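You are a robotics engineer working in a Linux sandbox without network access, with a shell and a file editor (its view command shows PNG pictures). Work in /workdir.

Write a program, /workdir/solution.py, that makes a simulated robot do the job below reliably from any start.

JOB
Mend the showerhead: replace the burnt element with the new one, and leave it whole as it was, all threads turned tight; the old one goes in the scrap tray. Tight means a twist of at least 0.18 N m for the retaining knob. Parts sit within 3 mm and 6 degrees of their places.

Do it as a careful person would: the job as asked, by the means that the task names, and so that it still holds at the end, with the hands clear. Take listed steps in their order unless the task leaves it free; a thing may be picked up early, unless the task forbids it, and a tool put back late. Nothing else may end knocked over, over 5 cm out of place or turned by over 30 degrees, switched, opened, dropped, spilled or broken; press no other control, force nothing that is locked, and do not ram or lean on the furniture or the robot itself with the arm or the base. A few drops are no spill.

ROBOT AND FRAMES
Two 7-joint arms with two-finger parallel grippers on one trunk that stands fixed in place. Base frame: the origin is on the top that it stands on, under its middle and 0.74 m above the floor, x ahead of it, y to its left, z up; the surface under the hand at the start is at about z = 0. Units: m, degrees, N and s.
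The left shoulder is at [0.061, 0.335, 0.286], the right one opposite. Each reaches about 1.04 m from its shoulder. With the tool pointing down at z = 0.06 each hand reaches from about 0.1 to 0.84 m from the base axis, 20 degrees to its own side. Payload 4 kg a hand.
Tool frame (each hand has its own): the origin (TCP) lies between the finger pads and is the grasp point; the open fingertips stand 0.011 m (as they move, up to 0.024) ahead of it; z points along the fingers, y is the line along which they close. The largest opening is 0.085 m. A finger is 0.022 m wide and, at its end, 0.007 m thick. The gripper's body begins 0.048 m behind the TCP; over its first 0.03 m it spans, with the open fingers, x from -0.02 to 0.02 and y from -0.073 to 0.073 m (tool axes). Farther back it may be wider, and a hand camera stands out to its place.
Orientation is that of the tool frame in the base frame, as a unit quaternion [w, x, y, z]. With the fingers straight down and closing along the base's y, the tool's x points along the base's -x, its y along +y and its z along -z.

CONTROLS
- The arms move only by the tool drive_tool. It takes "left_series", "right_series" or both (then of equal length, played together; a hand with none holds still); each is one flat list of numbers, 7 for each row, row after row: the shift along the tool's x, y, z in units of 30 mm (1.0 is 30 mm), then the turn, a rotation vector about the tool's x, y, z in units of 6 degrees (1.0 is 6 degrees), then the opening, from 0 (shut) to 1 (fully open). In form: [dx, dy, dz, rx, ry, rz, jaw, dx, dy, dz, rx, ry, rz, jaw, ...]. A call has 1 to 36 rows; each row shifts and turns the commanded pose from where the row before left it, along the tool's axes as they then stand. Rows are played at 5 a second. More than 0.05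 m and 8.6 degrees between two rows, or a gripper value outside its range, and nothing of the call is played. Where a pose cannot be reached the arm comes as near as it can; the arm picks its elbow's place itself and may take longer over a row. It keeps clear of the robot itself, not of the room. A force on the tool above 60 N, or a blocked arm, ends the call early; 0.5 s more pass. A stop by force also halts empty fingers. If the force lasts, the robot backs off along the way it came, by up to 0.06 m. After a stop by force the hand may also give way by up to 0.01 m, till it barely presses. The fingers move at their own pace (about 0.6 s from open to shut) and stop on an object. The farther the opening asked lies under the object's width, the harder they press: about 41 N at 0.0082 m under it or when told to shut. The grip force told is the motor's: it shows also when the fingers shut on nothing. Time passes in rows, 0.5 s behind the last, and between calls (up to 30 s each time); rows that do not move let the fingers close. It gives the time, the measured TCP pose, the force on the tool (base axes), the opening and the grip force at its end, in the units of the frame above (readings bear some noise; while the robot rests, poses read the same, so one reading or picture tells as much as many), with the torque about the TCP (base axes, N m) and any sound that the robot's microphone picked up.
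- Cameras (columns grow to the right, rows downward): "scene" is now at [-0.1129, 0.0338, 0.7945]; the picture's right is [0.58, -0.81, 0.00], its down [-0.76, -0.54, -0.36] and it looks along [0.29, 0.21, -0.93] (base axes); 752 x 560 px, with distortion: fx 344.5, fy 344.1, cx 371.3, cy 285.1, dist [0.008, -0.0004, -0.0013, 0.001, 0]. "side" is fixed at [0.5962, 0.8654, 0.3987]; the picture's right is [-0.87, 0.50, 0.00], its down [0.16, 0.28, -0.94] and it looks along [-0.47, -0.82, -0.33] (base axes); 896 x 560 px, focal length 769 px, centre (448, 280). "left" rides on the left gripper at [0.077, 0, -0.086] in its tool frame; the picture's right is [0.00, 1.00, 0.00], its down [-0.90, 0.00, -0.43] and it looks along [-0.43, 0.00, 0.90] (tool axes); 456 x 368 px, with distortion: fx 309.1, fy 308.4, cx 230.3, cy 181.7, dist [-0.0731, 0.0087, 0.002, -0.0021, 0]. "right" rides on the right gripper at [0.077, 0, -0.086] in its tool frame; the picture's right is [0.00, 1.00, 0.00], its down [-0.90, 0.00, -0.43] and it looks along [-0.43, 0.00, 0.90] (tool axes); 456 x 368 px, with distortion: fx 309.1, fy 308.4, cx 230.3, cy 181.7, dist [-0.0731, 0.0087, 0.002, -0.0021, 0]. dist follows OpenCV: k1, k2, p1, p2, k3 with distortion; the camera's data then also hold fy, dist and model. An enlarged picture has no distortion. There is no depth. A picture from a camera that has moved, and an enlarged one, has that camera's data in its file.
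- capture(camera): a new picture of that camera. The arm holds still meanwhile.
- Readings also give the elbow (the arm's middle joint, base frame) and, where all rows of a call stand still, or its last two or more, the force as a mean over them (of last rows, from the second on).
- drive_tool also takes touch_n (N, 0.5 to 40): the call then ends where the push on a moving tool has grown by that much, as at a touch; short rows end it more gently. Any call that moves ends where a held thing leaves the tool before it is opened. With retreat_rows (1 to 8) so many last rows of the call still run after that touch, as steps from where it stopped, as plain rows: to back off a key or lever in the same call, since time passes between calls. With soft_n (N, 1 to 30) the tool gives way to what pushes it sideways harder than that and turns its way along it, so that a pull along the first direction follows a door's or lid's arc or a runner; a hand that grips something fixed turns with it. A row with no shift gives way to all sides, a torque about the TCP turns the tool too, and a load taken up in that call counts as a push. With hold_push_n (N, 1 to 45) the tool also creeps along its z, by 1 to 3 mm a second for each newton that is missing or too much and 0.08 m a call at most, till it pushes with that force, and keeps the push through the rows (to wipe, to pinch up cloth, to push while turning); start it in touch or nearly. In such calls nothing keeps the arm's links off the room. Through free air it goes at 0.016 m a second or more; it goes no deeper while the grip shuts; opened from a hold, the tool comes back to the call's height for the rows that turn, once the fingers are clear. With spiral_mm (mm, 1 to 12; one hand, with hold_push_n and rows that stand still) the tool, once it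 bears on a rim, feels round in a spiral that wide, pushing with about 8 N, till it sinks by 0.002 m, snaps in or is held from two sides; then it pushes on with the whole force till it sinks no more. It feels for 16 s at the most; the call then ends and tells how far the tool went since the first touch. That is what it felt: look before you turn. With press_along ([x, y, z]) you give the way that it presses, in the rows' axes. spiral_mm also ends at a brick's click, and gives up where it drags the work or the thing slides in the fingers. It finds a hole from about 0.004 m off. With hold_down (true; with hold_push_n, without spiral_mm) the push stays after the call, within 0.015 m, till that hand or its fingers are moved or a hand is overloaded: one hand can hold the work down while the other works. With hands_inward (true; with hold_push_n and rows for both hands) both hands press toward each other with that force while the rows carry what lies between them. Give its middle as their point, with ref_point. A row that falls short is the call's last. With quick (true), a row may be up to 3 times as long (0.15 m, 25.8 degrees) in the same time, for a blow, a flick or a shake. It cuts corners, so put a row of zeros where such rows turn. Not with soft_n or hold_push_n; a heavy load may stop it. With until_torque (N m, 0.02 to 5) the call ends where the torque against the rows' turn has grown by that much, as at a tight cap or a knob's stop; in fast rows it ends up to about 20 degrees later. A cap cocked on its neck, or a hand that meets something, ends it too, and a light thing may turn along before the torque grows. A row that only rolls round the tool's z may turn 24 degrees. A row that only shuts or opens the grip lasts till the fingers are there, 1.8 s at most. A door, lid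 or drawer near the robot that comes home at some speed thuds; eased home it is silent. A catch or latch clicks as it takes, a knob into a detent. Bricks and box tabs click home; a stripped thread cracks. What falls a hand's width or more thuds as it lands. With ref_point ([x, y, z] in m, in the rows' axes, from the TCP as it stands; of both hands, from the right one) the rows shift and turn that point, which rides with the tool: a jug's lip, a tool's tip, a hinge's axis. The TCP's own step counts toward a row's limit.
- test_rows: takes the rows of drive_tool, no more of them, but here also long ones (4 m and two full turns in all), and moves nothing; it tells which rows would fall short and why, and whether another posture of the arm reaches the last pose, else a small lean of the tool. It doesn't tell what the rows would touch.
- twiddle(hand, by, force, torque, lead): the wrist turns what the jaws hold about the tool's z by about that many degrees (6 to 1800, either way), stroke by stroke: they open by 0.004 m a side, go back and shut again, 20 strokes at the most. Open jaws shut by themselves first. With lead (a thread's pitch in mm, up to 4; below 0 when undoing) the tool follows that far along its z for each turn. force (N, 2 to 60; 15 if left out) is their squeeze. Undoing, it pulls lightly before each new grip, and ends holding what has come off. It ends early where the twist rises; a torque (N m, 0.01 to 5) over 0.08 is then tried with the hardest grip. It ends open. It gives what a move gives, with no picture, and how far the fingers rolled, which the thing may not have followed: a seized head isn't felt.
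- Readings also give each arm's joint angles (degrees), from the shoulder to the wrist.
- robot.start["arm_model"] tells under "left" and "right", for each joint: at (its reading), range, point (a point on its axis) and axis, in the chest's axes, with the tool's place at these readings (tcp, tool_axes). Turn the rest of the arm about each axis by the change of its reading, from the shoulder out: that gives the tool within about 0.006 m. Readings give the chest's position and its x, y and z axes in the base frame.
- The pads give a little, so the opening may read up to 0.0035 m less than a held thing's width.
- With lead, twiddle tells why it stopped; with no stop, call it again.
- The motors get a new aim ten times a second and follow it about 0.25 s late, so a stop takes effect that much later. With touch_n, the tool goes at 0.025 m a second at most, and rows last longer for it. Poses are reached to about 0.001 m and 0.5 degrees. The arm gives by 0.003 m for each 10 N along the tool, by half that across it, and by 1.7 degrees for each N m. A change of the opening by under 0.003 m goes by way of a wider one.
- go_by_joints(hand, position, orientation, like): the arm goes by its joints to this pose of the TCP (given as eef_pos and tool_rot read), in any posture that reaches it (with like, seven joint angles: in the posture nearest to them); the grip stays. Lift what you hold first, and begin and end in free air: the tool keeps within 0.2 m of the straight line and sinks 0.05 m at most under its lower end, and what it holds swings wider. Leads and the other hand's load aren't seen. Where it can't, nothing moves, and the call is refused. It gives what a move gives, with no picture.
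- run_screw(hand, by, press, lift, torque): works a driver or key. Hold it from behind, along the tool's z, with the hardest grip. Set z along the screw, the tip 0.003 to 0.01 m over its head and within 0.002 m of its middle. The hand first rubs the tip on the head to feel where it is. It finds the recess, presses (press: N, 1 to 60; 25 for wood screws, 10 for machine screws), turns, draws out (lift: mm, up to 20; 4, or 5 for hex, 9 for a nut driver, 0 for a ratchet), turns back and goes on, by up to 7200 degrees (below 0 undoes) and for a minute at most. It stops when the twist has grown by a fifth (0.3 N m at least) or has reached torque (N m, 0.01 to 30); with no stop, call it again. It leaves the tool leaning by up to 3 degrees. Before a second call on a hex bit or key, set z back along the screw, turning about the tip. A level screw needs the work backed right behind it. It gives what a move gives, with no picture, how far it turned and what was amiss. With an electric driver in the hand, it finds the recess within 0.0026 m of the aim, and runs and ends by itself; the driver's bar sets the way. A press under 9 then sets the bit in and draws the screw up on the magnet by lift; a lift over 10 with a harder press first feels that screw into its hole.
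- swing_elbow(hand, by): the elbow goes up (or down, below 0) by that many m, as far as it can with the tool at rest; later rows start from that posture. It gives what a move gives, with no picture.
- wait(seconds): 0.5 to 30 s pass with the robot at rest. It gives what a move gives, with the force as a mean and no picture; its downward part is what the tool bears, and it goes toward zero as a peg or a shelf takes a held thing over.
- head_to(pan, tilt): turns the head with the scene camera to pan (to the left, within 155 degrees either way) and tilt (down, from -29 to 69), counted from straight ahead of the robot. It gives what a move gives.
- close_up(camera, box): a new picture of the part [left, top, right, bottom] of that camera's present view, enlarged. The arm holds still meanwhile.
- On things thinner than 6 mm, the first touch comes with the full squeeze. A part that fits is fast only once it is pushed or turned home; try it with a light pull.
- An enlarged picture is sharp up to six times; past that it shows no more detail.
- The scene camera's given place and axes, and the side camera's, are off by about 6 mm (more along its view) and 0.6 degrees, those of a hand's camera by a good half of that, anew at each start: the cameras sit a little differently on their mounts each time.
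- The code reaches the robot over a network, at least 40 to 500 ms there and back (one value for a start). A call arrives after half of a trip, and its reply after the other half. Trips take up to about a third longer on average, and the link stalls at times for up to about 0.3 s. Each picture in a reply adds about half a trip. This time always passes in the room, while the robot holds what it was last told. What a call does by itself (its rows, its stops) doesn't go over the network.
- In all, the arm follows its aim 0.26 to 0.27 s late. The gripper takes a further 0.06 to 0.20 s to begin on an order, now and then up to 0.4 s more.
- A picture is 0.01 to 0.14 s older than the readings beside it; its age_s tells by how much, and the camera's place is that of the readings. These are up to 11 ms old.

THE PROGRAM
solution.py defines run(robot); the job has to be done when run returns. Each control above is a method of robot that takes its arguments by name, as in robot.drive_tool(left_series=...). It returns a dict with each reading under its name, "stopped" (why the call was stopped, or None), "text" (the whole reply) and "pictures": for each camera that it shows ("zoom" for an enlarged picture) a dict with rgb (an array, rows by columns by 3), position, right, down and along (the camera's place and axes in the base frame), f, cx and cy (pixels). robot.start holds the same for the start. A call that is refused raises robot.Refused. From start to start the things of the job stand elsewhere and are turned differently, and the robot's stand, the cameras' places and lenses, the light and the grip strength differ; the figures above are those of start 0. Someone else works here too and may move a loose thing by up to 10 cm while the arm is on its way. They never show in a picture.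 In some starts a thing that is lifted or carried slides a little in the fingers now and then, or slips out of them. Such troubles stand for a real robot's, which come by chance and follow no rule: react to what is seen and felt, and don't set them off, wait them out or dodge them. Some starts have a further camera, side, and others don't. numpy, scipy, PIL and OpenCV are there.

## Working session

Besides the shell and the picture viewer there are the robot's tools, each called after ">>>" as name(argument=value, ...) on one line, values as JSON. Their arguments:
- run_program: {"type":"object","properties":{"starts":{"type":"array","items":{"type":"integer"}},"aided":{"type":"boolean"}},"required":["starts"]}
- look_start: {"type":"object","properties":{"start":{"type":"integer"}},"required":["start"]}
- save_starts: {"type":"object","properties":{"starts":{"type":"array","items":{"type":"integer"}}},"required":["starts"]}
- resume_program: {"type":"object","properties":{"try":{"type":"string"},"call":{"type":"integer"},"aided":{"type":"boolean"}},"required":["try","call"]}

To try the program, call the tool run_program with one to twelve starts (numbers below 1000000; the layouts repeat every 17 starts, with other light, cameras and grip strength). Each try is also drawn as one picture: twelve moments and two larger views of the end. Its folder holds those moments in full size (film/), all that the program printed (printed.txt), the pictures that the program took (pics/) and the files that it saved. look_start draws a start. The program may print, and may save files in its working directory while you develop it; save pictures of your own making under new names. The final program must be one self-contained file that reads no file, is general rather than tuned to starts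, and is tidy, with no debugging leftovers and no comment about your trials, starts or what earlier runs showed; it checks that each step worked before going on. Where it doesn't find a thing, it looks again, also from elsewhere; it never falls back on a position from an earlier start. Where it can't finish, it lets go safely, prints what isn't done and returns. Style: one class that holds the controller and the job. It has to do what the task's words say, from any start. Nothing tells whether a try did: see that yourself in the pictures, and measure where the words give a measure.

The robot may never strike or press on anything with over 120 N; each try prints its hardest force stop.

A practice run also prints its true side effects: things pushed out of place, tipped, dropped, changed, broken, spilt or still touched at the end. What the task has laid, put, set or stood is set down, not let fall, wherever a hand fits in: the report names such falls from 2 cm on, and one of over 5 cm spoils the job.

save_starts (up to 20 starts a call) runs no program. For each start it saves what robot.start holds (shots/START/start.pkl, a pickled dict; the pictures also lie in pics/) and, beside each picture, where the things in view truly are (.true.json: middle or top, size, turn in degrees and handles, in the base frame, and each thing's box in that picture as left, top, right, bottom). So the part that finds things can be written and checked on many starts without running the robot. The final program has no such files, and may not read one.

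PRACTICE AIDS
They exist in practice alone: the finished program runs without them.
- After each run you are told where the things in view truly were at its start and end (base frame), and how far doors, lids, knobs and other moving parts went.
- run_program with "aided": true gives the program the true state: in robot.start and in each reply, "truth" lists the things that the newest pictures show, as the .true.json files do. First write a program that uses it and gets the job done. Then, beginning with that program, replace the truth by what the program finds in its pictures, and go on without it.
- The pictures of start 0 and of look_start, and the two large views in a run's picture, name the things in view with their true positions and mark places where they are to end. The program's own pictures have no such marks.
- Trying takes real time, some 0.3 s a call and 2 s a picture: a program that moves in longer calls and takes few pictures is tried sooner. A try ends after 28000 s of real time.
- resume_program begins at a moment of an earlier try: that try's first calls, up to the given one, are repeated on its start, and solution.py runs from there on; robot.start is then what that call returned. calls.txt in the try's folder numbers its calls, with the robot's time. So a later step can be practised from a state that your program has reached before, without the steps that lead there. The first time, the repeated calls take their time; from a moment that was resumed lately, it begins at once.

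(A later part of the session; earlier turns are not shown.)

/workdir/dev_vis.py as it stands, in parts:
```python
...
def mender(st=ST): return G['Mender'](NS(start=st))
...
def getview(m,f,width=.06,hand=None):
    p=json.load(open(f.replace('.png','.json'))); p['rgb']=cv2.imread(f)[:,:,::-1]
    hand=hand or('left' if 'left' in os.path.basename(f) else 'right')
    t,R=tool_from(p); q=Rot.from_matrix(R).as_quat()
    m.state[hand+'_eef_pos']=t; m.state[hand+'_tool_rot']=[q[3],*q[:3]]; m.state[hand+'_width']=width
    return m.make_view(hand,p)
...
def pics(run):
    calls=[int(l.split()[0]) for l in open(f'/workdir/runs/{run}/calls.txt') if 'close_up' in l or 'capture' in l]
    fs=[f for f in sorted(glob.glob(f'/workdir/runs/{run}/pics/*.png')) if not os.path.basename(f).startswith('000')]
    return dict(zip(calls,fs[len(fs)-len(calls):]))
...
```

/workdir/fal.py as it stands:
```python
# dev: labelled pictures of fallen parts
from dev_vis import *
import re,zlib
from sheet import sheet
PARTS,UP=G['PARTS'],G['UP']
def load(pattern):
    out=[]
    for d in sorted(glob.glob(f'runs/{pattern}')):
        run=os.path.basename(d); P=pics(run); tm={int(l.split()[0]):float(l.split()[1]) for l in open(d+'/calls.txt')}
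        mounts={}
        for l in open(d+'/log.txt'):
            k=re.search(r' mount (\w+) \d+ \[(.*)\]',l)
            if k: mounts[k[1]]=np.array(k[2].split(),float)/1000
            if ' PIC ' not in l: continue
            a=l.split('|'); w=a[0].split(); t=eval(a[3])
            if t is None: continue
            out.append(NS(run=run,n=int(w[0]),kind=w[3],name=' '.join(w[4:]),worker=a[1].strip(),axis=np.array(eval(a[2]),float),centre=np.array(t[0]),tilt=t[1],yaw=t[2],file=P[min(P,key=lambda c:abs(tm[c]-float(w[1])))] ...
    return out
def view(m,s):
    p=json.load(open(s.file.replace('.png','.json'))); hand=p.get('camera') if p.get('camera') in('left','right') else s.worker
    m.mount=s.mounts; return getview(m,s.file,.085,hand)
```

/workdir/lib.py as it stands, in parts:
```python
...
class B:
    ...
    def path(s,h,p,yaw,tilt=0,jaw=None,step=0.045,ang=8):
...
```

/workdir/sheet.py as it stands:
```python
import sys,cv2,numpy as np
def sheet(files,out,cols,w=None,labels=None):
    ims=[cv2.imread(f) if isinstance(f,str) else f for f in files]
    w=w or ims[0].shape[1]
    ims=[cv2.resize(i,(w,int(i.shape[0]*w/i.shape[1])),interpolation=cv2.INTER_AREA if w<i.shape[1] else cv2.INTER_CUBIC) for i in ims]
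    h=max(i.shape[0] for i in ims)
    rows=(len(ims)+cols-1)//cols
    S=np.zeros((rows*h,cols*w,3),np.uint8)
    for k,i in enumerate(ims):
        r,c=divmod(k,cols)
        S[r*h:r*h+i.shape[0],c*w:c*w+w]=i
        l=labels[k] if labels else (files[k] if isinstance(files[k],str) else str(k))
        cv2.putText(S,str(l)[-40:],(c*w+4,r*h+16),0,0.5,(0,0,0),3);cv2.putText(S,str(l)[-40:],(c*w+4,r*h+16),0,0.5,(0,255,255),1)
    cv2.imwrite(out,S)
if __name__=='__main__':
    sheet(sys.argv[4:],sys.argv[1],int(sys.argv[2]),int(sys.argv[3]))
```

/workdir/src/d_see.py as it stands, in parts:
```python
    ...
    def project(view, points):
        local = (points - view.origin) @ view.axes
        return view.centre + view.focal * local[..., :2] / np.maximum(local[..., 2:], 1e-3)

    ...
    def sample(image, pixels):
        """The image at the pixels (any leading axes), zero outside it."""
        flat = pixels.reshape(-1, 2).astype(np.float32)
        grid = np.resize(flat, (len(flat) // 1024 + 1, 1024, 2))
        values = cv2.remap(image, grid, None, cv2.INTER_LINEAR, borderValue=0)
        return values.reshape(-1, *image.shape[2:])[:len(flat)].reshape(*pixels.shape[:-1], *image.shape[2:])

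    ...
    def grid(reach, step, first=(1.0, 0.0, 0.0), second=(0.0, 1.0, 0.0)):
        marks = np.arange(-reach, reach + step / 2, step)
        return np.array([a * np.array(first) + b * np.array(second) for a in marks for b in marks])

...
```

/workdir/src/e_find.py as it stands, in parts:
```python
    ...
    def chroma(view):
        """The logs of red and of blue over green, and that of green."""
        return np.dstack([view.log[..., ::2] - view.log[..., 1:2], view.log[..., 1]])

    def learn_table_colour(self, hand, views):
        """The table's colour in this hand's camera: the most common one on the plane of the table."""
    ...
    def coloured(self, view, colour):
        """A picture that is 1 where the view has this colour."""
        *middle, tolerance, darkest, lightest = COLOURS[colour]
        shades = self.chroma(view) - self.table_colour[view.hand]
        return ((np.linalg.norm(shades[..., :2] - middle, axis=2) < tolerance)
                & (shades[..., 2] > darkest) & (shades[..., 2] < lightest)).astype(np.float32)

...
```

```bash
cd /workdir; for f in runs/017_start26 runs/019_start56 runs/024_start82 runs/026_start96; do echo == $f; grep -B4 -A6 "STOP.*left the tool" $f/log.txt | cut -c1-230; done; echo; grep -h DROP runs/023*/log.txt | cut -c1-260
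```

```text
== runs/017_start26
== runs/019_start56
== runs/024_start82
== runs/026_start96

 91  248.3 DROP knob step 1 from [ 264.4 -122.2  174.3] rod [247.  -70.3] {'centre': [0.247, -0.07, 0.132], 'size': [0.032, 0.032, 0.018], 'yaw': -141.0, 'tilt': 0, 'foot_top_z': [0.123, 0.142]}
 87  243.5 DROP knob step 1 from [ 226.1 -117.9  139. ] rod [ 226.4 -117.2] {'centre': [0.226, -0.117, 0.132], 'size': [0.032, 0.032, 0.018], 'yaw': -83.0, 'tilt': 0, 'foot_top_z': [0.123, 0.142]}
161  371.3 DROP strainer step 3 from [ 64.4 114.7  97.8] rod [ 227.3 -119.5] {'centre': [0.065, 0.114, 0.008], 'size': [0.086, 0.086, 0.016], 'yaw': -104.0, 'tilt': 0, 'foot_top_z': [0.0, 0.016]}
178  401.1 DROP chamber step 4 from [326.3  68.8  90.5] rod [ 227.7 -120.2] {'centre': [0.327, 0.151, 0.029], 'size': [0.048, 0.048, 0.052], 'yaw': 88.0, 'tilt': 174, 'foot_top_z': [-0.001, 0.058]}
257  535.6 DROP chamber step 7 from [283.5  37.  153.5] rod [ 226.8 -120.6] {'centre': [0.361, 0.065, 0.024], 'size': [0.048, 0.048, 0.052], 'yaw': -40.0, 'tilt': 90, 'foot_top_z': [-0.007, 0.055]}
 92  242.0 DROP knob step 1 from [174.9  97.8 138.2] rod [174.9  97.7] {'centre': [0.175, 0.098, 0.132], 'size': [0.032, 0.032, 0.018], 'yaw': -159.0, 'tilt': 0, 'foot_top_z': [0.123, 0.142]}
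151  332.6 DROP rose step 2 from [252.6  54.6 157.3] rod [175.4  97.5] {'centre': [0.175, 0.098, 0.091], 'size': [0.11, 0.11, 0.05], 'yaw': -163.0, 'tilt': 0, 'foot_top_z': [0.066, 0.116]}
 94  239.6 DROP knob step 1 from [286.2 -71.4 172.4] rod [ 279.8 -104.9] {'centre': [0.285, -0.061, 0.113], 'size': [0.032, 0.032, 0.018], 'yaw': 160.0, 'tilt': 180, 'foot_top_z': [0.104, 0.122]}
136  302.8 DROP chamber step 4 from [307.2   0.1 156.3] rod [ 280.  -105.5] {'centre': [0.283, -0.087, 0.115], 'size': [0.048, 0.048, 0.052], 'yaw': -175.0, 'tilt': 63, 'foot_top_z': [0.073, 0.157]}
106  267.1 DROP knob step 1 from [210.3 207.1 176. ] rod [117.  170.9] {'centre': [0.212, 0.246, 0.009], 'size': [0.032, 0.032, 0.018], 'yaw': 40.0, 'tilt': 0, 'foot_top_z': [0.0, 0.018]}
119  285.9 DROP rose step 2 from [333.8 223.3 152.5] rod [117.4 169.8] {'centre': [0.292, 0.182, 0.025], 'size': [0.11, 0.11, 0.05], 'yaw': 151.0, 'tilt': 0, 'foot_top_z': [0.0, 0.05]}
132  306.0 DROP strainer step 3 from [189.  198.3 161.9] rod [116.8 168.5] {'centre': [0.117, 0.17, 0.09], 'size': [0.086, 0.086, 0.016], 'yaw': 157.0, 'tilt': 0, 'foot_top_z': [0.082, 0.098]}
 92  248.5 DROP knob step 1 from [255.7 -48.6 171.5] rod [148.3   4.8] {'centre': [0.148, 0.005, 0.132], 'size': [0.032, 0.032, 0.018], 'yaw': -175.0, 'tilt': 0, 'foot_top_z': [0.123, 0.142]}
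106  253.9 DROP rose step 2 from [ 389.9 -114.7   12.5] rod [ 209.4 -115.7] {'centre': [0.39, -0.114, 0.025], 'size': [0.11, 0.11, 0.05], 'yaw': -155.0, 'tilt': 0, 'foot_top_z': [0.0, 0.05]}
163  349.3 DROP burnt element step 5 from [ 224.6 -226.5  154.7] rod [ 209.2 -116.5] {'centre': [0.194, -0.143, 0.079], 'size': [0.032, 0.032, 0.044], 'yaw': 50.0, 'tilt': 141, 'foot_top_z': [0.05, 0.108]}
111  289.0 DROP knob step 1 from [241.8  50.3 174.4] rod [195.2  28.9] {'centre': [0.567, 0.221, 0.009], 'size': [0.032, 0.032, 0.018], 'yaw': -140.0, 'tilt': 0, 'foot_top_z': [0.0, 0.018]}
120  304.2 DROP knob step 1 from [139.4  39.  172.7] rod [ 61.6 128. ] {'centre': [0.087, 0.094, 0.12], 'size': [0.032, 0.032, 0.018], 'yaw': 34.0, 'tilt': 90, 'foot_top_z': [0.098, 0.142]}
 82  227.9 DROP knob step 1 from [186.5 -67.  139.4] rod [186.6 -67.9] {'centre': [0.187, -0.068, 0.133], 'size': [0.032, 0.032, 0.018], 'yaw': -108.0, 'tilt': 0, 'foot_top_z': [0.123, 0.142]}
157  347.4 DROP strainer step 3 from [ 89.1 131.2  13.3] rod [187.3 -69. ] {'centre': [0.09, 0.131, 0.008], 'size': [0.086, 0.086, 0.016], 'yaw': -134.0, 'tilt': 0, 'foot_top_z': [0.0, 0.016]}
170  370.4 DROP chamber step 4 from [188.4 -69.9 129. ] rod [187.3 -69.1] {'centre': [0.188, -0.069, 0.056], 'size': [0.048, 0.048, 0.052], 'yaw': -157.0, 'tilt': 0, 'foot_top_z': [0.03, 0.082]}
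214  442.5 DROP burnt element step 5 from [ 203.2 -119.9  154.4] rod [188.2 -70.3] {'centre': [0.207, -0.098, 0.052], 'size': [0.032, 0.032, 0.044], 'yaw': -158.0, 'tilt': 0, 'foot_top_z': [0.03, 0.074]}
 89  232.7 DROP knob step 1 from [ 239.4 -157.7  173.2] rod [ 191.7 -120.1] {'centre': [0.369, -0.24, 0.009], 'size': [0.032, 0.032, 0.018], 'yaw': -178.0, 'tilt': 0, 'foot_top_z': [0.0, 0.018]}
117  276.6 DROP strainer step 3 from [ 541.9 -522.4   95.4] rod [ 191.2 -119.3] {'centre': [0.542, -0.523, 0.008], 'size': [0.086, 0.086, 0.016], 'yaw': 121.0, 'tilt': 0, 'foot_top_z': [0.0, 0.016]}
196  406.9 DROP chamber step 7 from [ 190.7 -119.8  110.5] rod [ 190.  -119.8] {'centre': [0.19, -0.12, 0.056], 'size': [0.048, 0.048, 0.052], 'yaw': -162.0, 'tilt': 0, 'foot_top_z': [0.03, 0.082]}
219  436.0 DROP strainer step 8 from [ 189.6 -118.5  130.5] rod [ 190.5 -119.4] {'centre': [0.19, -0.12, 0.09], 'size': [0.086, 0.086, 0.016], 'yaw': -159.0, 'tilt': 0, 'foot_top_z': [0.082, 0.098]}
 93  239.9 DROP knob step 1 from [265.    5.  174.1] rod [177.1 -87.8] {'centre': [0.452, 0.179, 0.01], 'size': [0.032, 0.032, 0.018], 'yaw': 102.0, 'tilt': 5, 'foot_top_z': [-0.001, 0.021]}
111  262.8 DROP rose step 2 from [345.2  55.5  24.3] rod [176.9 -88.6] {'centre': [0.344, 0.061, 0.025], 'size': [0.11, 0.11, 0.05], 'yaw': -147.0, 'tilt': 0, 'foot_top_z': [0.0, 0.05]}
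168  357.2 DROP burnt element step 5 from [ 221.5 -197.5  155.4] rod [174.9 -89.8] {'centre': [0.247, -0.305, 0.02], 'size': [0.032, 0.032, 0.044], 'yaw': 25.0, 'tilt': 90, 'foot_top_z': [-0.002, 0.042]}
```

```bash
cd /workdir; for s in 127 130 137; do echo == $s; cat runs/030_start$s/printed.txt; ls runs/030_start$s; done; head -5 runs/030_start130/calls.txt
```

```text
== 127
Trouble: the right arm was stopped: stopped in row 1 (right hand): the held thing left the tool; the commanded pose is now the measured one.
The showerhead is mended.
calls.txt
film.png
printed.txt
solution.py
== 130
Trouble: the right arm was stopped: stopped in row 1 (right hand): the held thing left the tool; the commanded pose is now the measured one.
Trouble: the new element could not be found.
Trouble: the new element could not be found.
Trouble: the new element could not be found.
Trouble: the new element could not be found.
Not done: put on the new element; put on the chamber; put on the strainer; put on the rose; screw the knob tight.
calls.txt
film.png
printed.txt
solution.py
== 137
Trouble: the showerhead's pipe could not be measured.
Trouble: the right arm was stopped: stopped in row 1 (right hand): the held thing left the tool; the commanded pose is now the measured one.
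The showerhead is mended.
calls.txt
film.png
printed.txt
solution.py
1 1.0 s drive_tool
2 8.9 s go_by_joints
3 10.0 s drive_tool
4 18.0 s go_by_joints
5 19.1 s drive_tool
```

```bash
cd /workdir; for f in runs/017_start26 runs/019_start56 runs/024_start82 runs/026_start96; do echo == $f; grep -B4 -A6 "left the tool" $f/log.txt | cut -c1-230; done
```

```text
== runs/017_start26
right_ft_torque: [0.0, 0.02, 0.0]
right_width: 0.0
right_gripper_force: 26.7
right_joint angles: [7
316  728.3 TROUBLE the right arm was stopped: stopped in row 24 (right hand): the held thing left the tool; the commanded pose is now the measured one
329  749.6  see rose [ 57.7 126.5  66. ] moved [-0.9  2.3  0. ] 0.75 112 err [-0.3 -0.5  0. ]
331  752.1  see rose [ 57.8 126.6  66. ] moved [0.2 0.1 0. ] 0.76 110 err [-0.2 -0.4  0. ]
331  752.1  plan right (4.4, 0.0, 36.0, 226, array([106., 346.]))
335  760.5  see rose [ 57.8 126.5  66. ] moved [-0.  -0.1  0. ] 0.78 110 err [-0.2 -0.5  0. ]
339  766.6  see rose [ 57.7 126.5  65.9] moved [-0.1  0.  -0.1] 0.83 110 err [-0.3 -0.5 -0.1]
339  766.6  see knob [ 57.5 126.3 115. ] moved [-0.2 -0.2 -4. ] 0.82 72 err [-0.5 -0.7 -1. ]
== runs/019_start56
left_gripper_force: 0.0
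left_joint angles: [-40.0, 8.4, -0.4, 98.7, 0.1, 72.9, -0.5]
left_elbow: [0.1049, 0.3743, 0.7027]
righ
105  261.0 TROUBLE the right arm was stopped: stopped in row 1 (right hand): the held thing left the tool; the commanded pose is now the measured one
106  262.1  letgo rose [117.9 170.6 135.9]
109  264.2  see rose [117.4 169.8  66. ] moved [ 0.2 -0.6  0. ] 0.8 135 err [ 0.4 -0.2  0. ]
110  264.2  onrod rose 0.79 135 [-0.1  0.   0. ] err [ 0.4 -0.2  0. ]
112  266.6  see rose [117.3 169.6  66.1] moved [-0.1 -0.2  0.1] 0.79 136 err [ 0.3 -0.4  0.1]
115  272.3  grasp right rose [243.3   0. ] [-0.2 -0.  64. ] 0.0314 [-0.6, 0.3, 0.3]
119  277.6  held rose [ 0.   0.1 63.8] -0.0 err [ 0.7  0.1 -0.5]
--
left_width: 0.0249
left_gripper_force: 26.0
left_joint angles: [1.9, 68.1, -61.7, 114.3, 38.5, 65.2, -64.6]
left_elbow: [0.4472, 0.3267, 
165  361.6 TROUBLE the right arm was stopped: stopped in row 12 (right hand): the held thing left the tool; the commanded pose is now the measured one
166  362.7  letgo burnt element [116.9 168.7 133.5]
178  379.7  see body [117.4 168.5  -0.1] moved [-0.6  0.3 -0.1] 0.88 172 err [-0.3  0.  -0.1]
180  381.8  see body [117.6 168.2  -0.2] moved [ 0.3 -0.3 -0.2] 0.91 172 err [ 0.  -0.3 -0.2]
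180  381.8  plan right (3.83, 0.22, 36.0, 207, array([ 75., 267.]))
184  390.8  see body [117.5 168.1  -0.1] moved [-0.1 -0.1 -0.1] 0.93 172 err [-0.1 -0.4 -0.1]
188  396.7  see body [117.5 168.   -0.2] moved [-0.  -0.1 -0.2] 0.93 172 err [-0.2 -0.5 -0.2]
== runs/024_start82
left_width: 0.0248
left_gripper_force: 32.7
left_joint angles: [29.6, 64.3, -39.7, 81.8, 19.4, 77.5, -38.9]
left_elbow: [0.3906, 0.1531
148  364.4 TROUBLE the right arm was stopped: stopped in row 12 (right hand): the held thing left the tool; the commanded pose is now the measured one
149  365.6  letgo burnt element [188.2  44.9 137.5]
161  382.9  see body [187.4  43.6   0.1] moved [-1.2 -1.4  0.1] 0.88 172 
163  385.3  see body [188.   44.   -0.1] moved [ 0.6  0.4 -0.1] 0.94 172 
163  385.3  plan right (4.25, 0.1, 36.0, 207, array([ 87., 327.]))
167  393.9  see body [188.   43.8  -0.1] moved [ 0.  -0.2 -0.1] 0.93 172 
171  399.6  see body [187.9  43.9  -0. ] moved [-0.1  0.1 -0. ] 0.94 172 
== runs/026_start96
left_gripper_force: 25.1
left_joint angles: [66.4, 30.2, -10.9, 94.6, 6.6, 55.7, -26.0]
left_elbow: [0.1488, 0.14, 0.6494]
ri
113  299.7 TROUBLE the left arm was stopped: stopped in row 1 (left hand): the held thing left the tool; the commanded pose is now the measured one
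114  301.2  letgo strainer [ 191.1 -120.2  135.6]
117  303.8  see body [ 189.6 -119.9    0.1] moved [-0.4 -0.8  0.1] 0.9 138 
118  303.8  onrod strainer 0.88 85 [-0.5 -0.2 -0.2] 
120  305.7  see body [ 189.5 -119.9    0.2] moved [-0.1  0.1  0.2] 0.9 138 
123  312.2  grasp left strainer [126.3   0. ] [ 0.1 -0.  29.2] 0.0217 [-0.5, 0.5, -0.3]
127  317.5  held strainer [-0.1  0.8 29.4] 0.0 
```

```bash
cd /workdir; cat > t38.py <<'E'
# colour statistics of lying elements
from fal import *
import sys
S=load('031_*'); run=None
for s in S:
    if s.kind!='far': continue
    if s.run!=run:
        run=s.run; m=mender(); P=pics(run); fs=[P[c] for c in sorted(P)][:8]
        for h in('left','right'): m.learn_table_colour(h,[getview(m,f,.085,h) for f in fs if h in os.path.basename(f)])
    v=view(m,s); c=m.project(v,s.centre); r=v.focal[0]*.010/np.linalg.norm(s.centre-v.origin)
    px=c+m.grid(1,.25)[:,:2]*r
    sh=m.sample(m.chroma(v)-m.table_colour[v.hand],px)
    print(s.run,s.n,round(s.tilt),np.percentile(sh,[10,50,90],axis=0).T.round(2).tolist(),'pale',m.sample(m.coloured(v,'pale'),px).mean().round(2),'ntable',m.sample(m.coloured(v,'nearly table'),px).mean().round(2), s.centre.round(2))
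E
python t38.py
```

```text
031_start1 53 0 [[0.24, 0.24, 0.27], [-0.23, -0.2, -0.19], [0.17, 0.57, 0.58]] pale 0.93 ntable 0.0 [0.16 0.22 0.03]
031_start2 57 0 [[0.23, 0.26, 0.27], [-0.23, -0.2, -0.16], [0.06, 0.57, 0.62]] pale 0.94 ntable 0.0 [0.2  0.25 0.02]
031_start2 79 0 [[0.22, 0.25, 0.26], [-0.19, -0.19, -0.18], [-0.15, 0.5, 0.52]] pale 0.95 ntable 0.0 [ 0.39 -0.12  0.02]
031_start2 101 90 [[0.21, 0.26, 0.26], [-0.2, -0.19, -0.14], [-0.12, 0.13, 0.52]] pale 0.98 ntable 0.02 [0.06 0.13 0.02]
031_start2 123 180 [[0.21, 0.25, 0.26], [-0.2, -0.19, -0.17], [-0.18, 0.51, 0.55]] pale 0.94 ntable 0.0 [ 0.34 -0.22  0.02]
031_start2 132 180 [[0.21, 0.26, 0.26], [-0.2, -0.19, -0.17], [-0.31, 0.48, 0.52]] pale 0.92 ntable 0.03 [ 0.34 -0.22  0.02]
031_start2 151 90 [[0.23, 0.24, 0.26], [-0.19, -0.17, -0.14], [0.11, 0.32, 0.68]] pale 1.0 ntable 0.01 [ 0.12 -0.46  0.02]
031_start2 173 0 [[0.21, 0.25, 0.26], [-0.21, -0.2, -0.16], [-0.03, 0.51, 0.58]] pale 0.96 ntable 0.0 [ 0.33 -0.24  0.02]
031_start3 74 90 [[0.23, 0.25, 0.26], [-0.2, -0.17, -0.13], [0.05, 0.32, 0.52]] pale 1.0 ntable 0.0 [0.4  0.05 0.02]
031_start3 96 180 [[0.23, 0.26, 0.26], [-0.2, -0.19, -0.18], [-0.25, 0.58, 0.58]] pale 0.9 ntable 0.0 [0.38 0.02 0.02]
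031_start3 105 180 [[0.22, 0.25, 0.26], [-0.19, -0.19, -0.17], [-0.09, 0.52, 0.53]] pale 0.94 ntable 0.0 [0.38 0.02 0.02]
031_start3 128 90 [[0.22, 0.25, 0.27], [-0.2, -0.17, -0.13], [0.08, 0.19, 0.42]] pale 1.0 ntable 0.0 [0.39 0.04 0.02]
031_start3 150 0 [[0.22, 0.25, 0.26], [-0.19, -0.19, -0.17], [-0.17, 0.49, 0.5]] pale 0.94 ntable 0.01 [0.38 0.03 0.02]
031_start4 57 0 [[0.22, 0.23, 0.29], [-0.26, -0.19, -0.18], [0.06, 0.51, 0.52]] pale 0.86 ntable 0.0 [0.24 0.16 0.03]
031_start4 73 0 [[0.0, 0.24, 0.25], [-0.22, -0.2, 0.0], [0.0, 0.33, 0.56]] pale 0.48 ntable 0.0 [0.18 0.13 0.03]
031_start4 95 0 [[0.18, 0.23, 0.24], [-0.2, -0.19, -0.16], [-0.18, 0.56, 0.57]] pale 0.98 ntable 0.03 [ 0.4  -0.18  0.02]
031_start4 117 90 [[0.22, 0.25, 0.28], [-0.25, -0.19, -0.13], [0.14, 0.31, 0.53]] pale 0.88 ntable 0.0 [0.34 0.04 0.02]
031_start5 71 90 [[0.2, 0.24, 0.27], [-0.2, -0.16, -0.09], [-0.02, 0.24, 0.55]] pale 1.0 ntable 0.0 [ 0.24 -0.32  0.02]
031_start5 93 180 [[0.19, 0.26, 0.26], [-0.2, -0.19, -0.16], [-0.13, 0.58, 0.6]] pale 0.93 ntable 0.02 [ 0.35 -0.02  0.02]
031_start5 102 180 [[0.23, 0.25, 0.26], [-0.2, -0.19, -0.17], [-0.07, 0.54, 0.55]] pale 0.93 ntable 0.0 [ 0.35 -0.02  0.02]
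031_start5 123 90 [[0.23, 0.25, 0.26], [-0.2, -0.17, -0.12], [0.06, 0.23, 0.42]] pale 1.0 ntable 0.0 [ 0.13 -0.21  0.02]
031_start6 74 90 [[0.22, 0.25, 0.26], [-0.2, -0.18, -0.15], [0.13, 0.25, 0.52]] pale 1.0 ntable 0.0 [0.12 0.47 0.02]
031_start6 97 180 [[0.22, 0.24, 0.25], [-0.19, -0.19, -0.17], [-0.35, 0.65, 0.66]] pale 0.91 ntable 0.01 [ 0.24 -0.07  0.02]
031_start6 106 180 [[0.22, 0.24, 0.25], [-0.21, -0.19, -0.15], [0.05, 0.61, 0.63]] pale 0.93 ntable 0.0 [ 0.24 -0.07  0.02]
031_start6 128 90 [[0.21, 0.24, 0.25], [-0.19, -0.16, -0.11], [0.13, 0.3, 0.56]] pale 1.0 ntable 0.0 [ 0.34 -0.02  0.02]
031_start6 150 0 [[0.21, 0.24, 0.25], [-0.19, -0.19, -0.16], [-0.08, 0.6, 0.61]] pale 0.93 ntable 0.03 [ 0.24 -0.07  0.02]
031_start6 171 90 [[0.23, 0.26, 0.27], [-0.21, -0.19, -0.15], [0.09, 0.25, 0.48]] pale 1.0 ntable 0.0 [0.05 0.23 0.02]
031_start7 56 0 [[0.23, 0.24, 0.27], [-0.23, -0.2, -0.19], [0.02, 0.41, 0.44]] pale 0.96 ntable 0.0 [0.2  0.14 0.03]
031_start7 78 0 [[0.19, 0.23, 0.24], [-0.2, -0.19, -0.16], [-0.19, 0.37, 0.43]] pale 0.95 ntable 0.03 [ 0.32 -0.2   0.02]
031_start7 103 90 [[0.19, 0.22, 0.24], [-0.17, -0.13, -0.09], [0.15, 0.3, 0.44]] pale 1.0 ntable 0.0 [ 0.36 -0.17  0.02]
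031_start7 125 180 [[0.21, 0.22, 0.23], [-0.18, -0.16, -0.16], [0.11, 0.5, 0.53]] pale 0.97 ntable 0.0 [ 0.44 -0.14  0.02]
031_start7 134 180 [[0.17, 0.18, 0.21], [-0.17, -0.17, -0.16], [0.09, 0.56, 0.57]] pale 0.97 ntable 0.0 [ 0.44 -0.14  0.02]
031_start7 156 90 [[0.22, 0.24, 0.25], [-0.18, -0.15, -0.12], [0.02, 0.07, 0.23]] pale 1.0 ntable 0.0 [ 0.39 -0.21  0.02]
031_start7 178 0 [[0.22, 0.23, 0.24], [-0.19, -0.18, -0.17], [-0.19, 0.36, 0.4]] pale 0.93 ntable 0.0 [ 0.33 -0.19  0.02]
031_start7 202 0 [[0.23, 0.24, 0.29], [-0.27, -0.19, -0.19], [0.07, 0.48, 0.5]] pale 0.83 ntable 0.0 [0.22 0.16 0.03]
031_start8 57 0 [[0.23, 0.23, 0.26], [-0.23, -0.18, -0.17], [0.18, 0.54, 0.55]] pale 0.91 ntable 0.0 [0.16 0.15 0.02]
031_start8 80 90 [[0.21, 0.24, 0.26], [-0.2, -0.15, -0.12], [0.11, 0.26, 0.49]] pale 1.0 ntable 0.0 [0.41 0.   0.02]
031_start8 133 90 [[0.21, 0.25, 0.27], [-0.21, -0.16, -0.12], [0.16, 0.27, 0.45]] pale 1.0 ntable 0.0 [0.4  0.02 0.02]
031_start8 155 0 [[0.22, 0.23, 0.24], [-0.18, -0.16, -0.15], [0.02, 0.52, 0.56]] pale 0.96 ntable 0.0 [0.3  0.08 0.02]
031_start8 179 0 [[0.22, 0.23, 0.24], [-0.2, -0.17, -0.16], [-0.33, 0.44, 0.45]] pale 0.91 ntable 0.0 [0.18 0.18 0.02]
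```

```bash
cd /workdir; grep -H -E "NOSEE" runs/0{17,18,19,24,26,28,29}*/log.txt | cut -c1-150; echo; grep -H -E "TROUBLE" runs/0{24,26,28,29}*/log.txt | cut -c1-170
```

```text
runs/017_start18/log.txt:187  411.5  NOSEE chamber [295.  88.   0.] moved [-15.4   7.5   0. ] 0.0 0 err [-107.   43.    0.]
runs/017_start21/log.txt: 40   82.9  NOSEE rose [ 285.3 -104.2   66. ] moved [ 1. -1.  0.] 0.49 96 err [ 5.3 -1.2  0. ]
runs/017_start24/log.txt:171  387.9  NOSEE body [ 224.2 -131.2    0. ] moved [ 15.7 -15.9   0. ] 0.09 171 err [ 95.3 -59.5   0. ]
runs/019_start43/log.txt: 22   43.5  NOSEE rose [539.1  25.5  78.3] moved [-15.1  14.9  12.3] 0.19 120 err [ 477.1 -102.5   12.3]
runs/024_start81/log.txt:197  460.1  NOSEE chamber [198.8  24.8   1. ] moved [-12.3  -0.1   1. ] 0.11 90 
runs/024_start86/log.txt:175  409.0  NOSEE body [233.6 -65.4   0. ] moved [-14.2   6.1   0. ] 0.17 145 
runs/024_start86/log.txt:232  508.4  NOSEE body [242.2 -87.7  -0. ] moved [ -5.6 -16.2  -0. ] 0.15 136 
runs/024_start86/log.txt:289  606.0  NOSEE body [241.2 -87.4  -0. ] moved [ -6.6 -15.9  -0. ] 0.14 133 
runs/024_start86/log.txt:346  704.6  NOSEE body [237.7 -84.3   0. ] moved [-10.1 -12.7   0. ] 0.16 132 
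runs/024_start86/log.txt:403  803.0  NOSEE body [239.1 -83.7  -0. ] moved [ -8.7 -12.1  -0. ] 0.16 132 
runs/024_start88/log.txt:234  515.1  NOSEE rose [423.8 -64.2  -0. ] moved [-16.3 -15.2  -0. ] 0.33 145 
runs/024_start91/log.txt:163  395.4  NOSEE new element [ 58.8 238.3   2. ] moved [-4.4 -3.2 -0. ] 0.9 15 
runs/024_start91/log.txt:168  402.2  NOSEE new element [ 42.7 223.5   1. ] moved [-16.1 -15.4  -1. ] 0.0 0 
runs/024_start91/log.txt:173  408.9  NOSEE new element [ 42.8 222.5   1. ] moved [-16.1 -15.4  -1. ] 0.0 0 
runs/024_start91/log.txt:178  415.4  NOSEE new element [ 58.1 239.    1. ] moved [-0.6  0.1 -1. ] 0.0 0 
runs/024_start91/log.txt:183  421.9  NOSEE new element [ 42.7 222.4   1. ] moved [-16.  -15.4  -1. ] 0.0 0 
runs/024_start91/log.txt:188  428.4  NOSEE new element [ 42.8 223.8   1. ] moved [-16.1 -15.4  -1. ] 0.0 0 
runs/024_start91/log.txt:193  435.1  NOSEE new element [ 42.6 223.4   1. ] moved [-16.1 -15.4  -1. ] 0.0 0 
runs/024_start91/log.txt:198  441.6  NOSEE new element [ 42.6 223.4   1. ] moved [-16.1 -15.4  -1. ] 0.0 0 
runs/024_start91/log.txt:203  448.2  NOSEE new element [ 42.7 222.7   1. ] moved [-16.1 -15.4  -1. ] 0.0 0 
runs/024_start91/log.txt:208  455.0  NOSEE new element [ 42.6 223.7   1. ] moved [-16.1 -15.4  -1. ] 0.0 0 
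runs/024_start91/log.txt:213  463.3  NOSEE new element [ 42.4 225.    1. ] moved [-16.1 -15.4  -1. ] 0.0 0 
runs/024_start91/log.txt:218  471.9  NOSEE new element [ 42.8 222.8   1. ] moved [-16.1 -15.4  -1. ] 0.0 0 
runs/024_start91/log.txt:223  479.1  NOSEE new element [ 41.8 223.7   1. ] moved [-16.  -15.4  -1. ] 0.0 0 
runs/024_start91/log.txt:228  485.5  NOSEE new element [ 42.6 222.4   1. ] moved [-16.1 -15.4  -1. ] 0.0 0 
runs/024_start91/log.txt:233  492.6  NOSEE new element [ 41.8 224.2   1. ] moved [-16.1 -15.4  -1. ] 0.0 0 
runs/024_start91/log.txt:238  499.1  NOSEE new element [ 42.6 223.2   1. ] moved [-16.1 -15.4  -1. ] 0.0 0 
runs/024_start91/log.txt:243  507.5  NOSEE new element [ 42.6 223.4   1. ] moved [-16.1 -15.4  -1. ] 0.0 0 
runs/024_start91/log.txt:248  514.0  NOSEE new element [ 42.6 223.5   1. ] moved [-16.  -15.4  -1. ] 0.0 0 
runs/024_start91/log.txt:253  521.0  NOSEE new element [ 42.2 223.8   1. ] moved [-16.1 -15.4  -1. ] 0.0 0 
runs/024_start91/log.txt:258  527.4  NOSEE new element [ 42.6 223.6   1. ] moved [-16.1 -15.4  -1. ] 0.0 0 
runs/024_start91/log.txt:263  536.1  NOSEE new element [ 42.9 223.7   1. ] moved [-16.1 -15.4  -1. ] 0.0 0 
runs/024_start91/log.txt:268  542.8  NOSEE new element [ 43.5 223.2   1. ] moved [-16.  -15.4  -1. ] 0.0 0 
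runs/024_start91/log.txt:273  549.4  NOSEE new element [ 42.3 224.9   1. ] moved [-16.1 -15.4  -1. ] 0.0 0 
runs/024_start91/log.txt:278  556.1  NOSEE new element [ 42.1 223.7   1. ] moved [-16.  -15.4  -1. ] 0.0 0 
runs/024_start91/log.txt:283  562.8  NOSEE new element [ 42.5 223.2   1. ] moved [-16.1 -15.4  -1. ] 0.0 0 
runs/026_start100/log.txt:243  578.9  NOSEE knob [308.6 -36.1  -1. ] moved [-15.7 -16.1  -1. ] 0.0 0 
runs/026_start91/log.txt:221  517.7  NOSEE rose [319.3 -84.7   0.6] moved [-14.2 -14.6   0.6] 0.01 142 
runs/026_start95/log.txt:167  377.5  NOSEE body [187.5 -67.5  -0. ] moved [ 0.6  0.1 -0. ] 0.05 155 
runs/026_start96/log.txt:200  453.1  NOSEE chamber [  62.5 -131.6    0.8] moved [  7.8 -12.    0.8] 0.21 90 
runs/026_start97/log.txt:170  375.8  NOSEE new element [209.9  76.3   3. ] moved [-15.7  16.3   1. ] 0.02 80 
runs/028_start101/log.txt:258  492.4  NOSEE strainer [201.3  46.6   1. ] moved [ 12.1 -13.9   1. ] 0.06 93 
runs/028_start104/log.txt:209  438.4  NOSEE chamber [298.4  48.5   0.7] moved [-16.5 -15.7   0.7] 0.13 90 
runs/028_start107/log.txt: 28   40.2  NOSEE rose [142.4 182.9  60.3] moved [ 7.6 -0.4 -5.7] 0.46 83 
runs/028_start107/log.txt:301  589.5  NOSEE rose [349.8 206.3  -1.3] moved [-10.6 -15.   -1.3] 0.01 145 
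runs/029_start115/log.txt:206  446.9  NOSEE body [198.6 162.    0. ] moved [15.3  1.6  0. ] 0.13 158 
runs/029_start117/log.txt:288  596.1  NOSEE knob [243.5  21.5  -1.1] moved [-17.   16.1  -1.1] 0.0 0 

runs/024_start81/log.txt:194  455.1 TROUBLE the fingers met something on the way down to the chamber
runs/024_start82/log.txt:148  364.4 TROUBLE the right arm was stopped: stopped in row 12 (right hand): the held thing left the tool; the commanded pose is now the measure
runs/024_start85/log.txt:241  497.2 TROUBLE the new element did not go onto the rod
runs/024_start85/log.txt:260  517.3 TROUBLE the new element did not go onto the rod
runs/024_start85/log.txt:279  537.0 TROUBLE the new element did not go onto the rod
runs/024_start85/log.txt:298  557.2 TROUBLE the new element did not go onto the rod
runs/024_start85/log.txt:317  577.0 TROUBLE the new element did not go onto the rod
runs/024_start86/log.txt:228  496.4 TROUBLE the showerhead could not be found
runs/024_start86/log.txt:285  593.9 TROUBLE the showerhead could not be found
runs/024_start86/log.txt:342  692.4 TROUBLE the showerhead could not be found
runs/024_start86/log.txt:399  791.0 TROUBLE the showerhead could not be found
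runs/024_start86/log.txt:456  887.7 TROUBLE the showerhead could not be found
runs/024_start86/log.txt:467  922.3 TROUBLE the new element could not be set down
runs/024_start88/log.txt:231  510.4 TROUBLE the fingers missed the rose
runs/024_start90/log.txt:220  451.0 TROUBLE the new element did not go onto the rod
runs/024_start90/log.txt:239  471.6 TROUBLE the new element did not go onto the rod
runs/024_start90/log.txt:274  529.6 TROUBLE the chamber did not go onto the rod
runs/024_start91/log.txt:186  425.2 TROUBLE the new element could not be picked up
runs/024_start91/log.txt:211  460.1 TROUBLE the new element could not be picked up
runs/024_start91/log.txt:236  495.8 TROUBLE the new element could not be picked up
runs/024_start91/log.txt:261  532.8 TROUBLE the new element could not be picked up
runs/024_start91/log.txt:286  568.0 TROUBLE the new element could not be picked up
runs/026_start100/log.txt:240  573.1 TROUBLE the fingers missed the knob
runs/026_start96/log.txt:113  299.7 TROUBLE the left arm was stopped: stopped in row 1 (left hand): the held thing left the tool; the commanded pose is now the measured o
runs/026_start96/log.txt:197  448.2 TROUBLE the fingers missed the chamber
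runs/026_start97/log.txt:167  371.1 TROUBLE the fingers missed the new element
runs/026_start98/log.txt:167  420.9 TROUBLE the right arm was stopped: out of reach
runs/026_start98/log.txt:168  428.5 TROUBLE the right arm was stopped: out of reach
runs/026_start98/log.txt:169  436.1 TROUBLE the right arm was stopped: out of reach
runs/026_start98/log.txt:170  445.5 TROUBLE the right arm was stopped: out of reach
runs/026_start98/log.txt:171  454.4 TROUBLE the right arm was stopped: out of reach
runs/026_start98/log.txt:172  462.4 TROUBLE the right arm was stopped: out of reach
runs/028_start101/log.txt:254  486.9 TROUBLE the fingers missed the strainer
runs/028_start104/log.txt:205  433.6 TROUBLE the fingers met something on the way down to the chamber
runs/028_start106/log.txt:241  458.7 TROUBLE the new element did not go onto the rod
runs/028_start107/log.txt:297  584.4 TROUBLE the fingers missed the rose
runs/029_start117/log.txt:284  590.0 TROUBLE the fingers missed the knob
```

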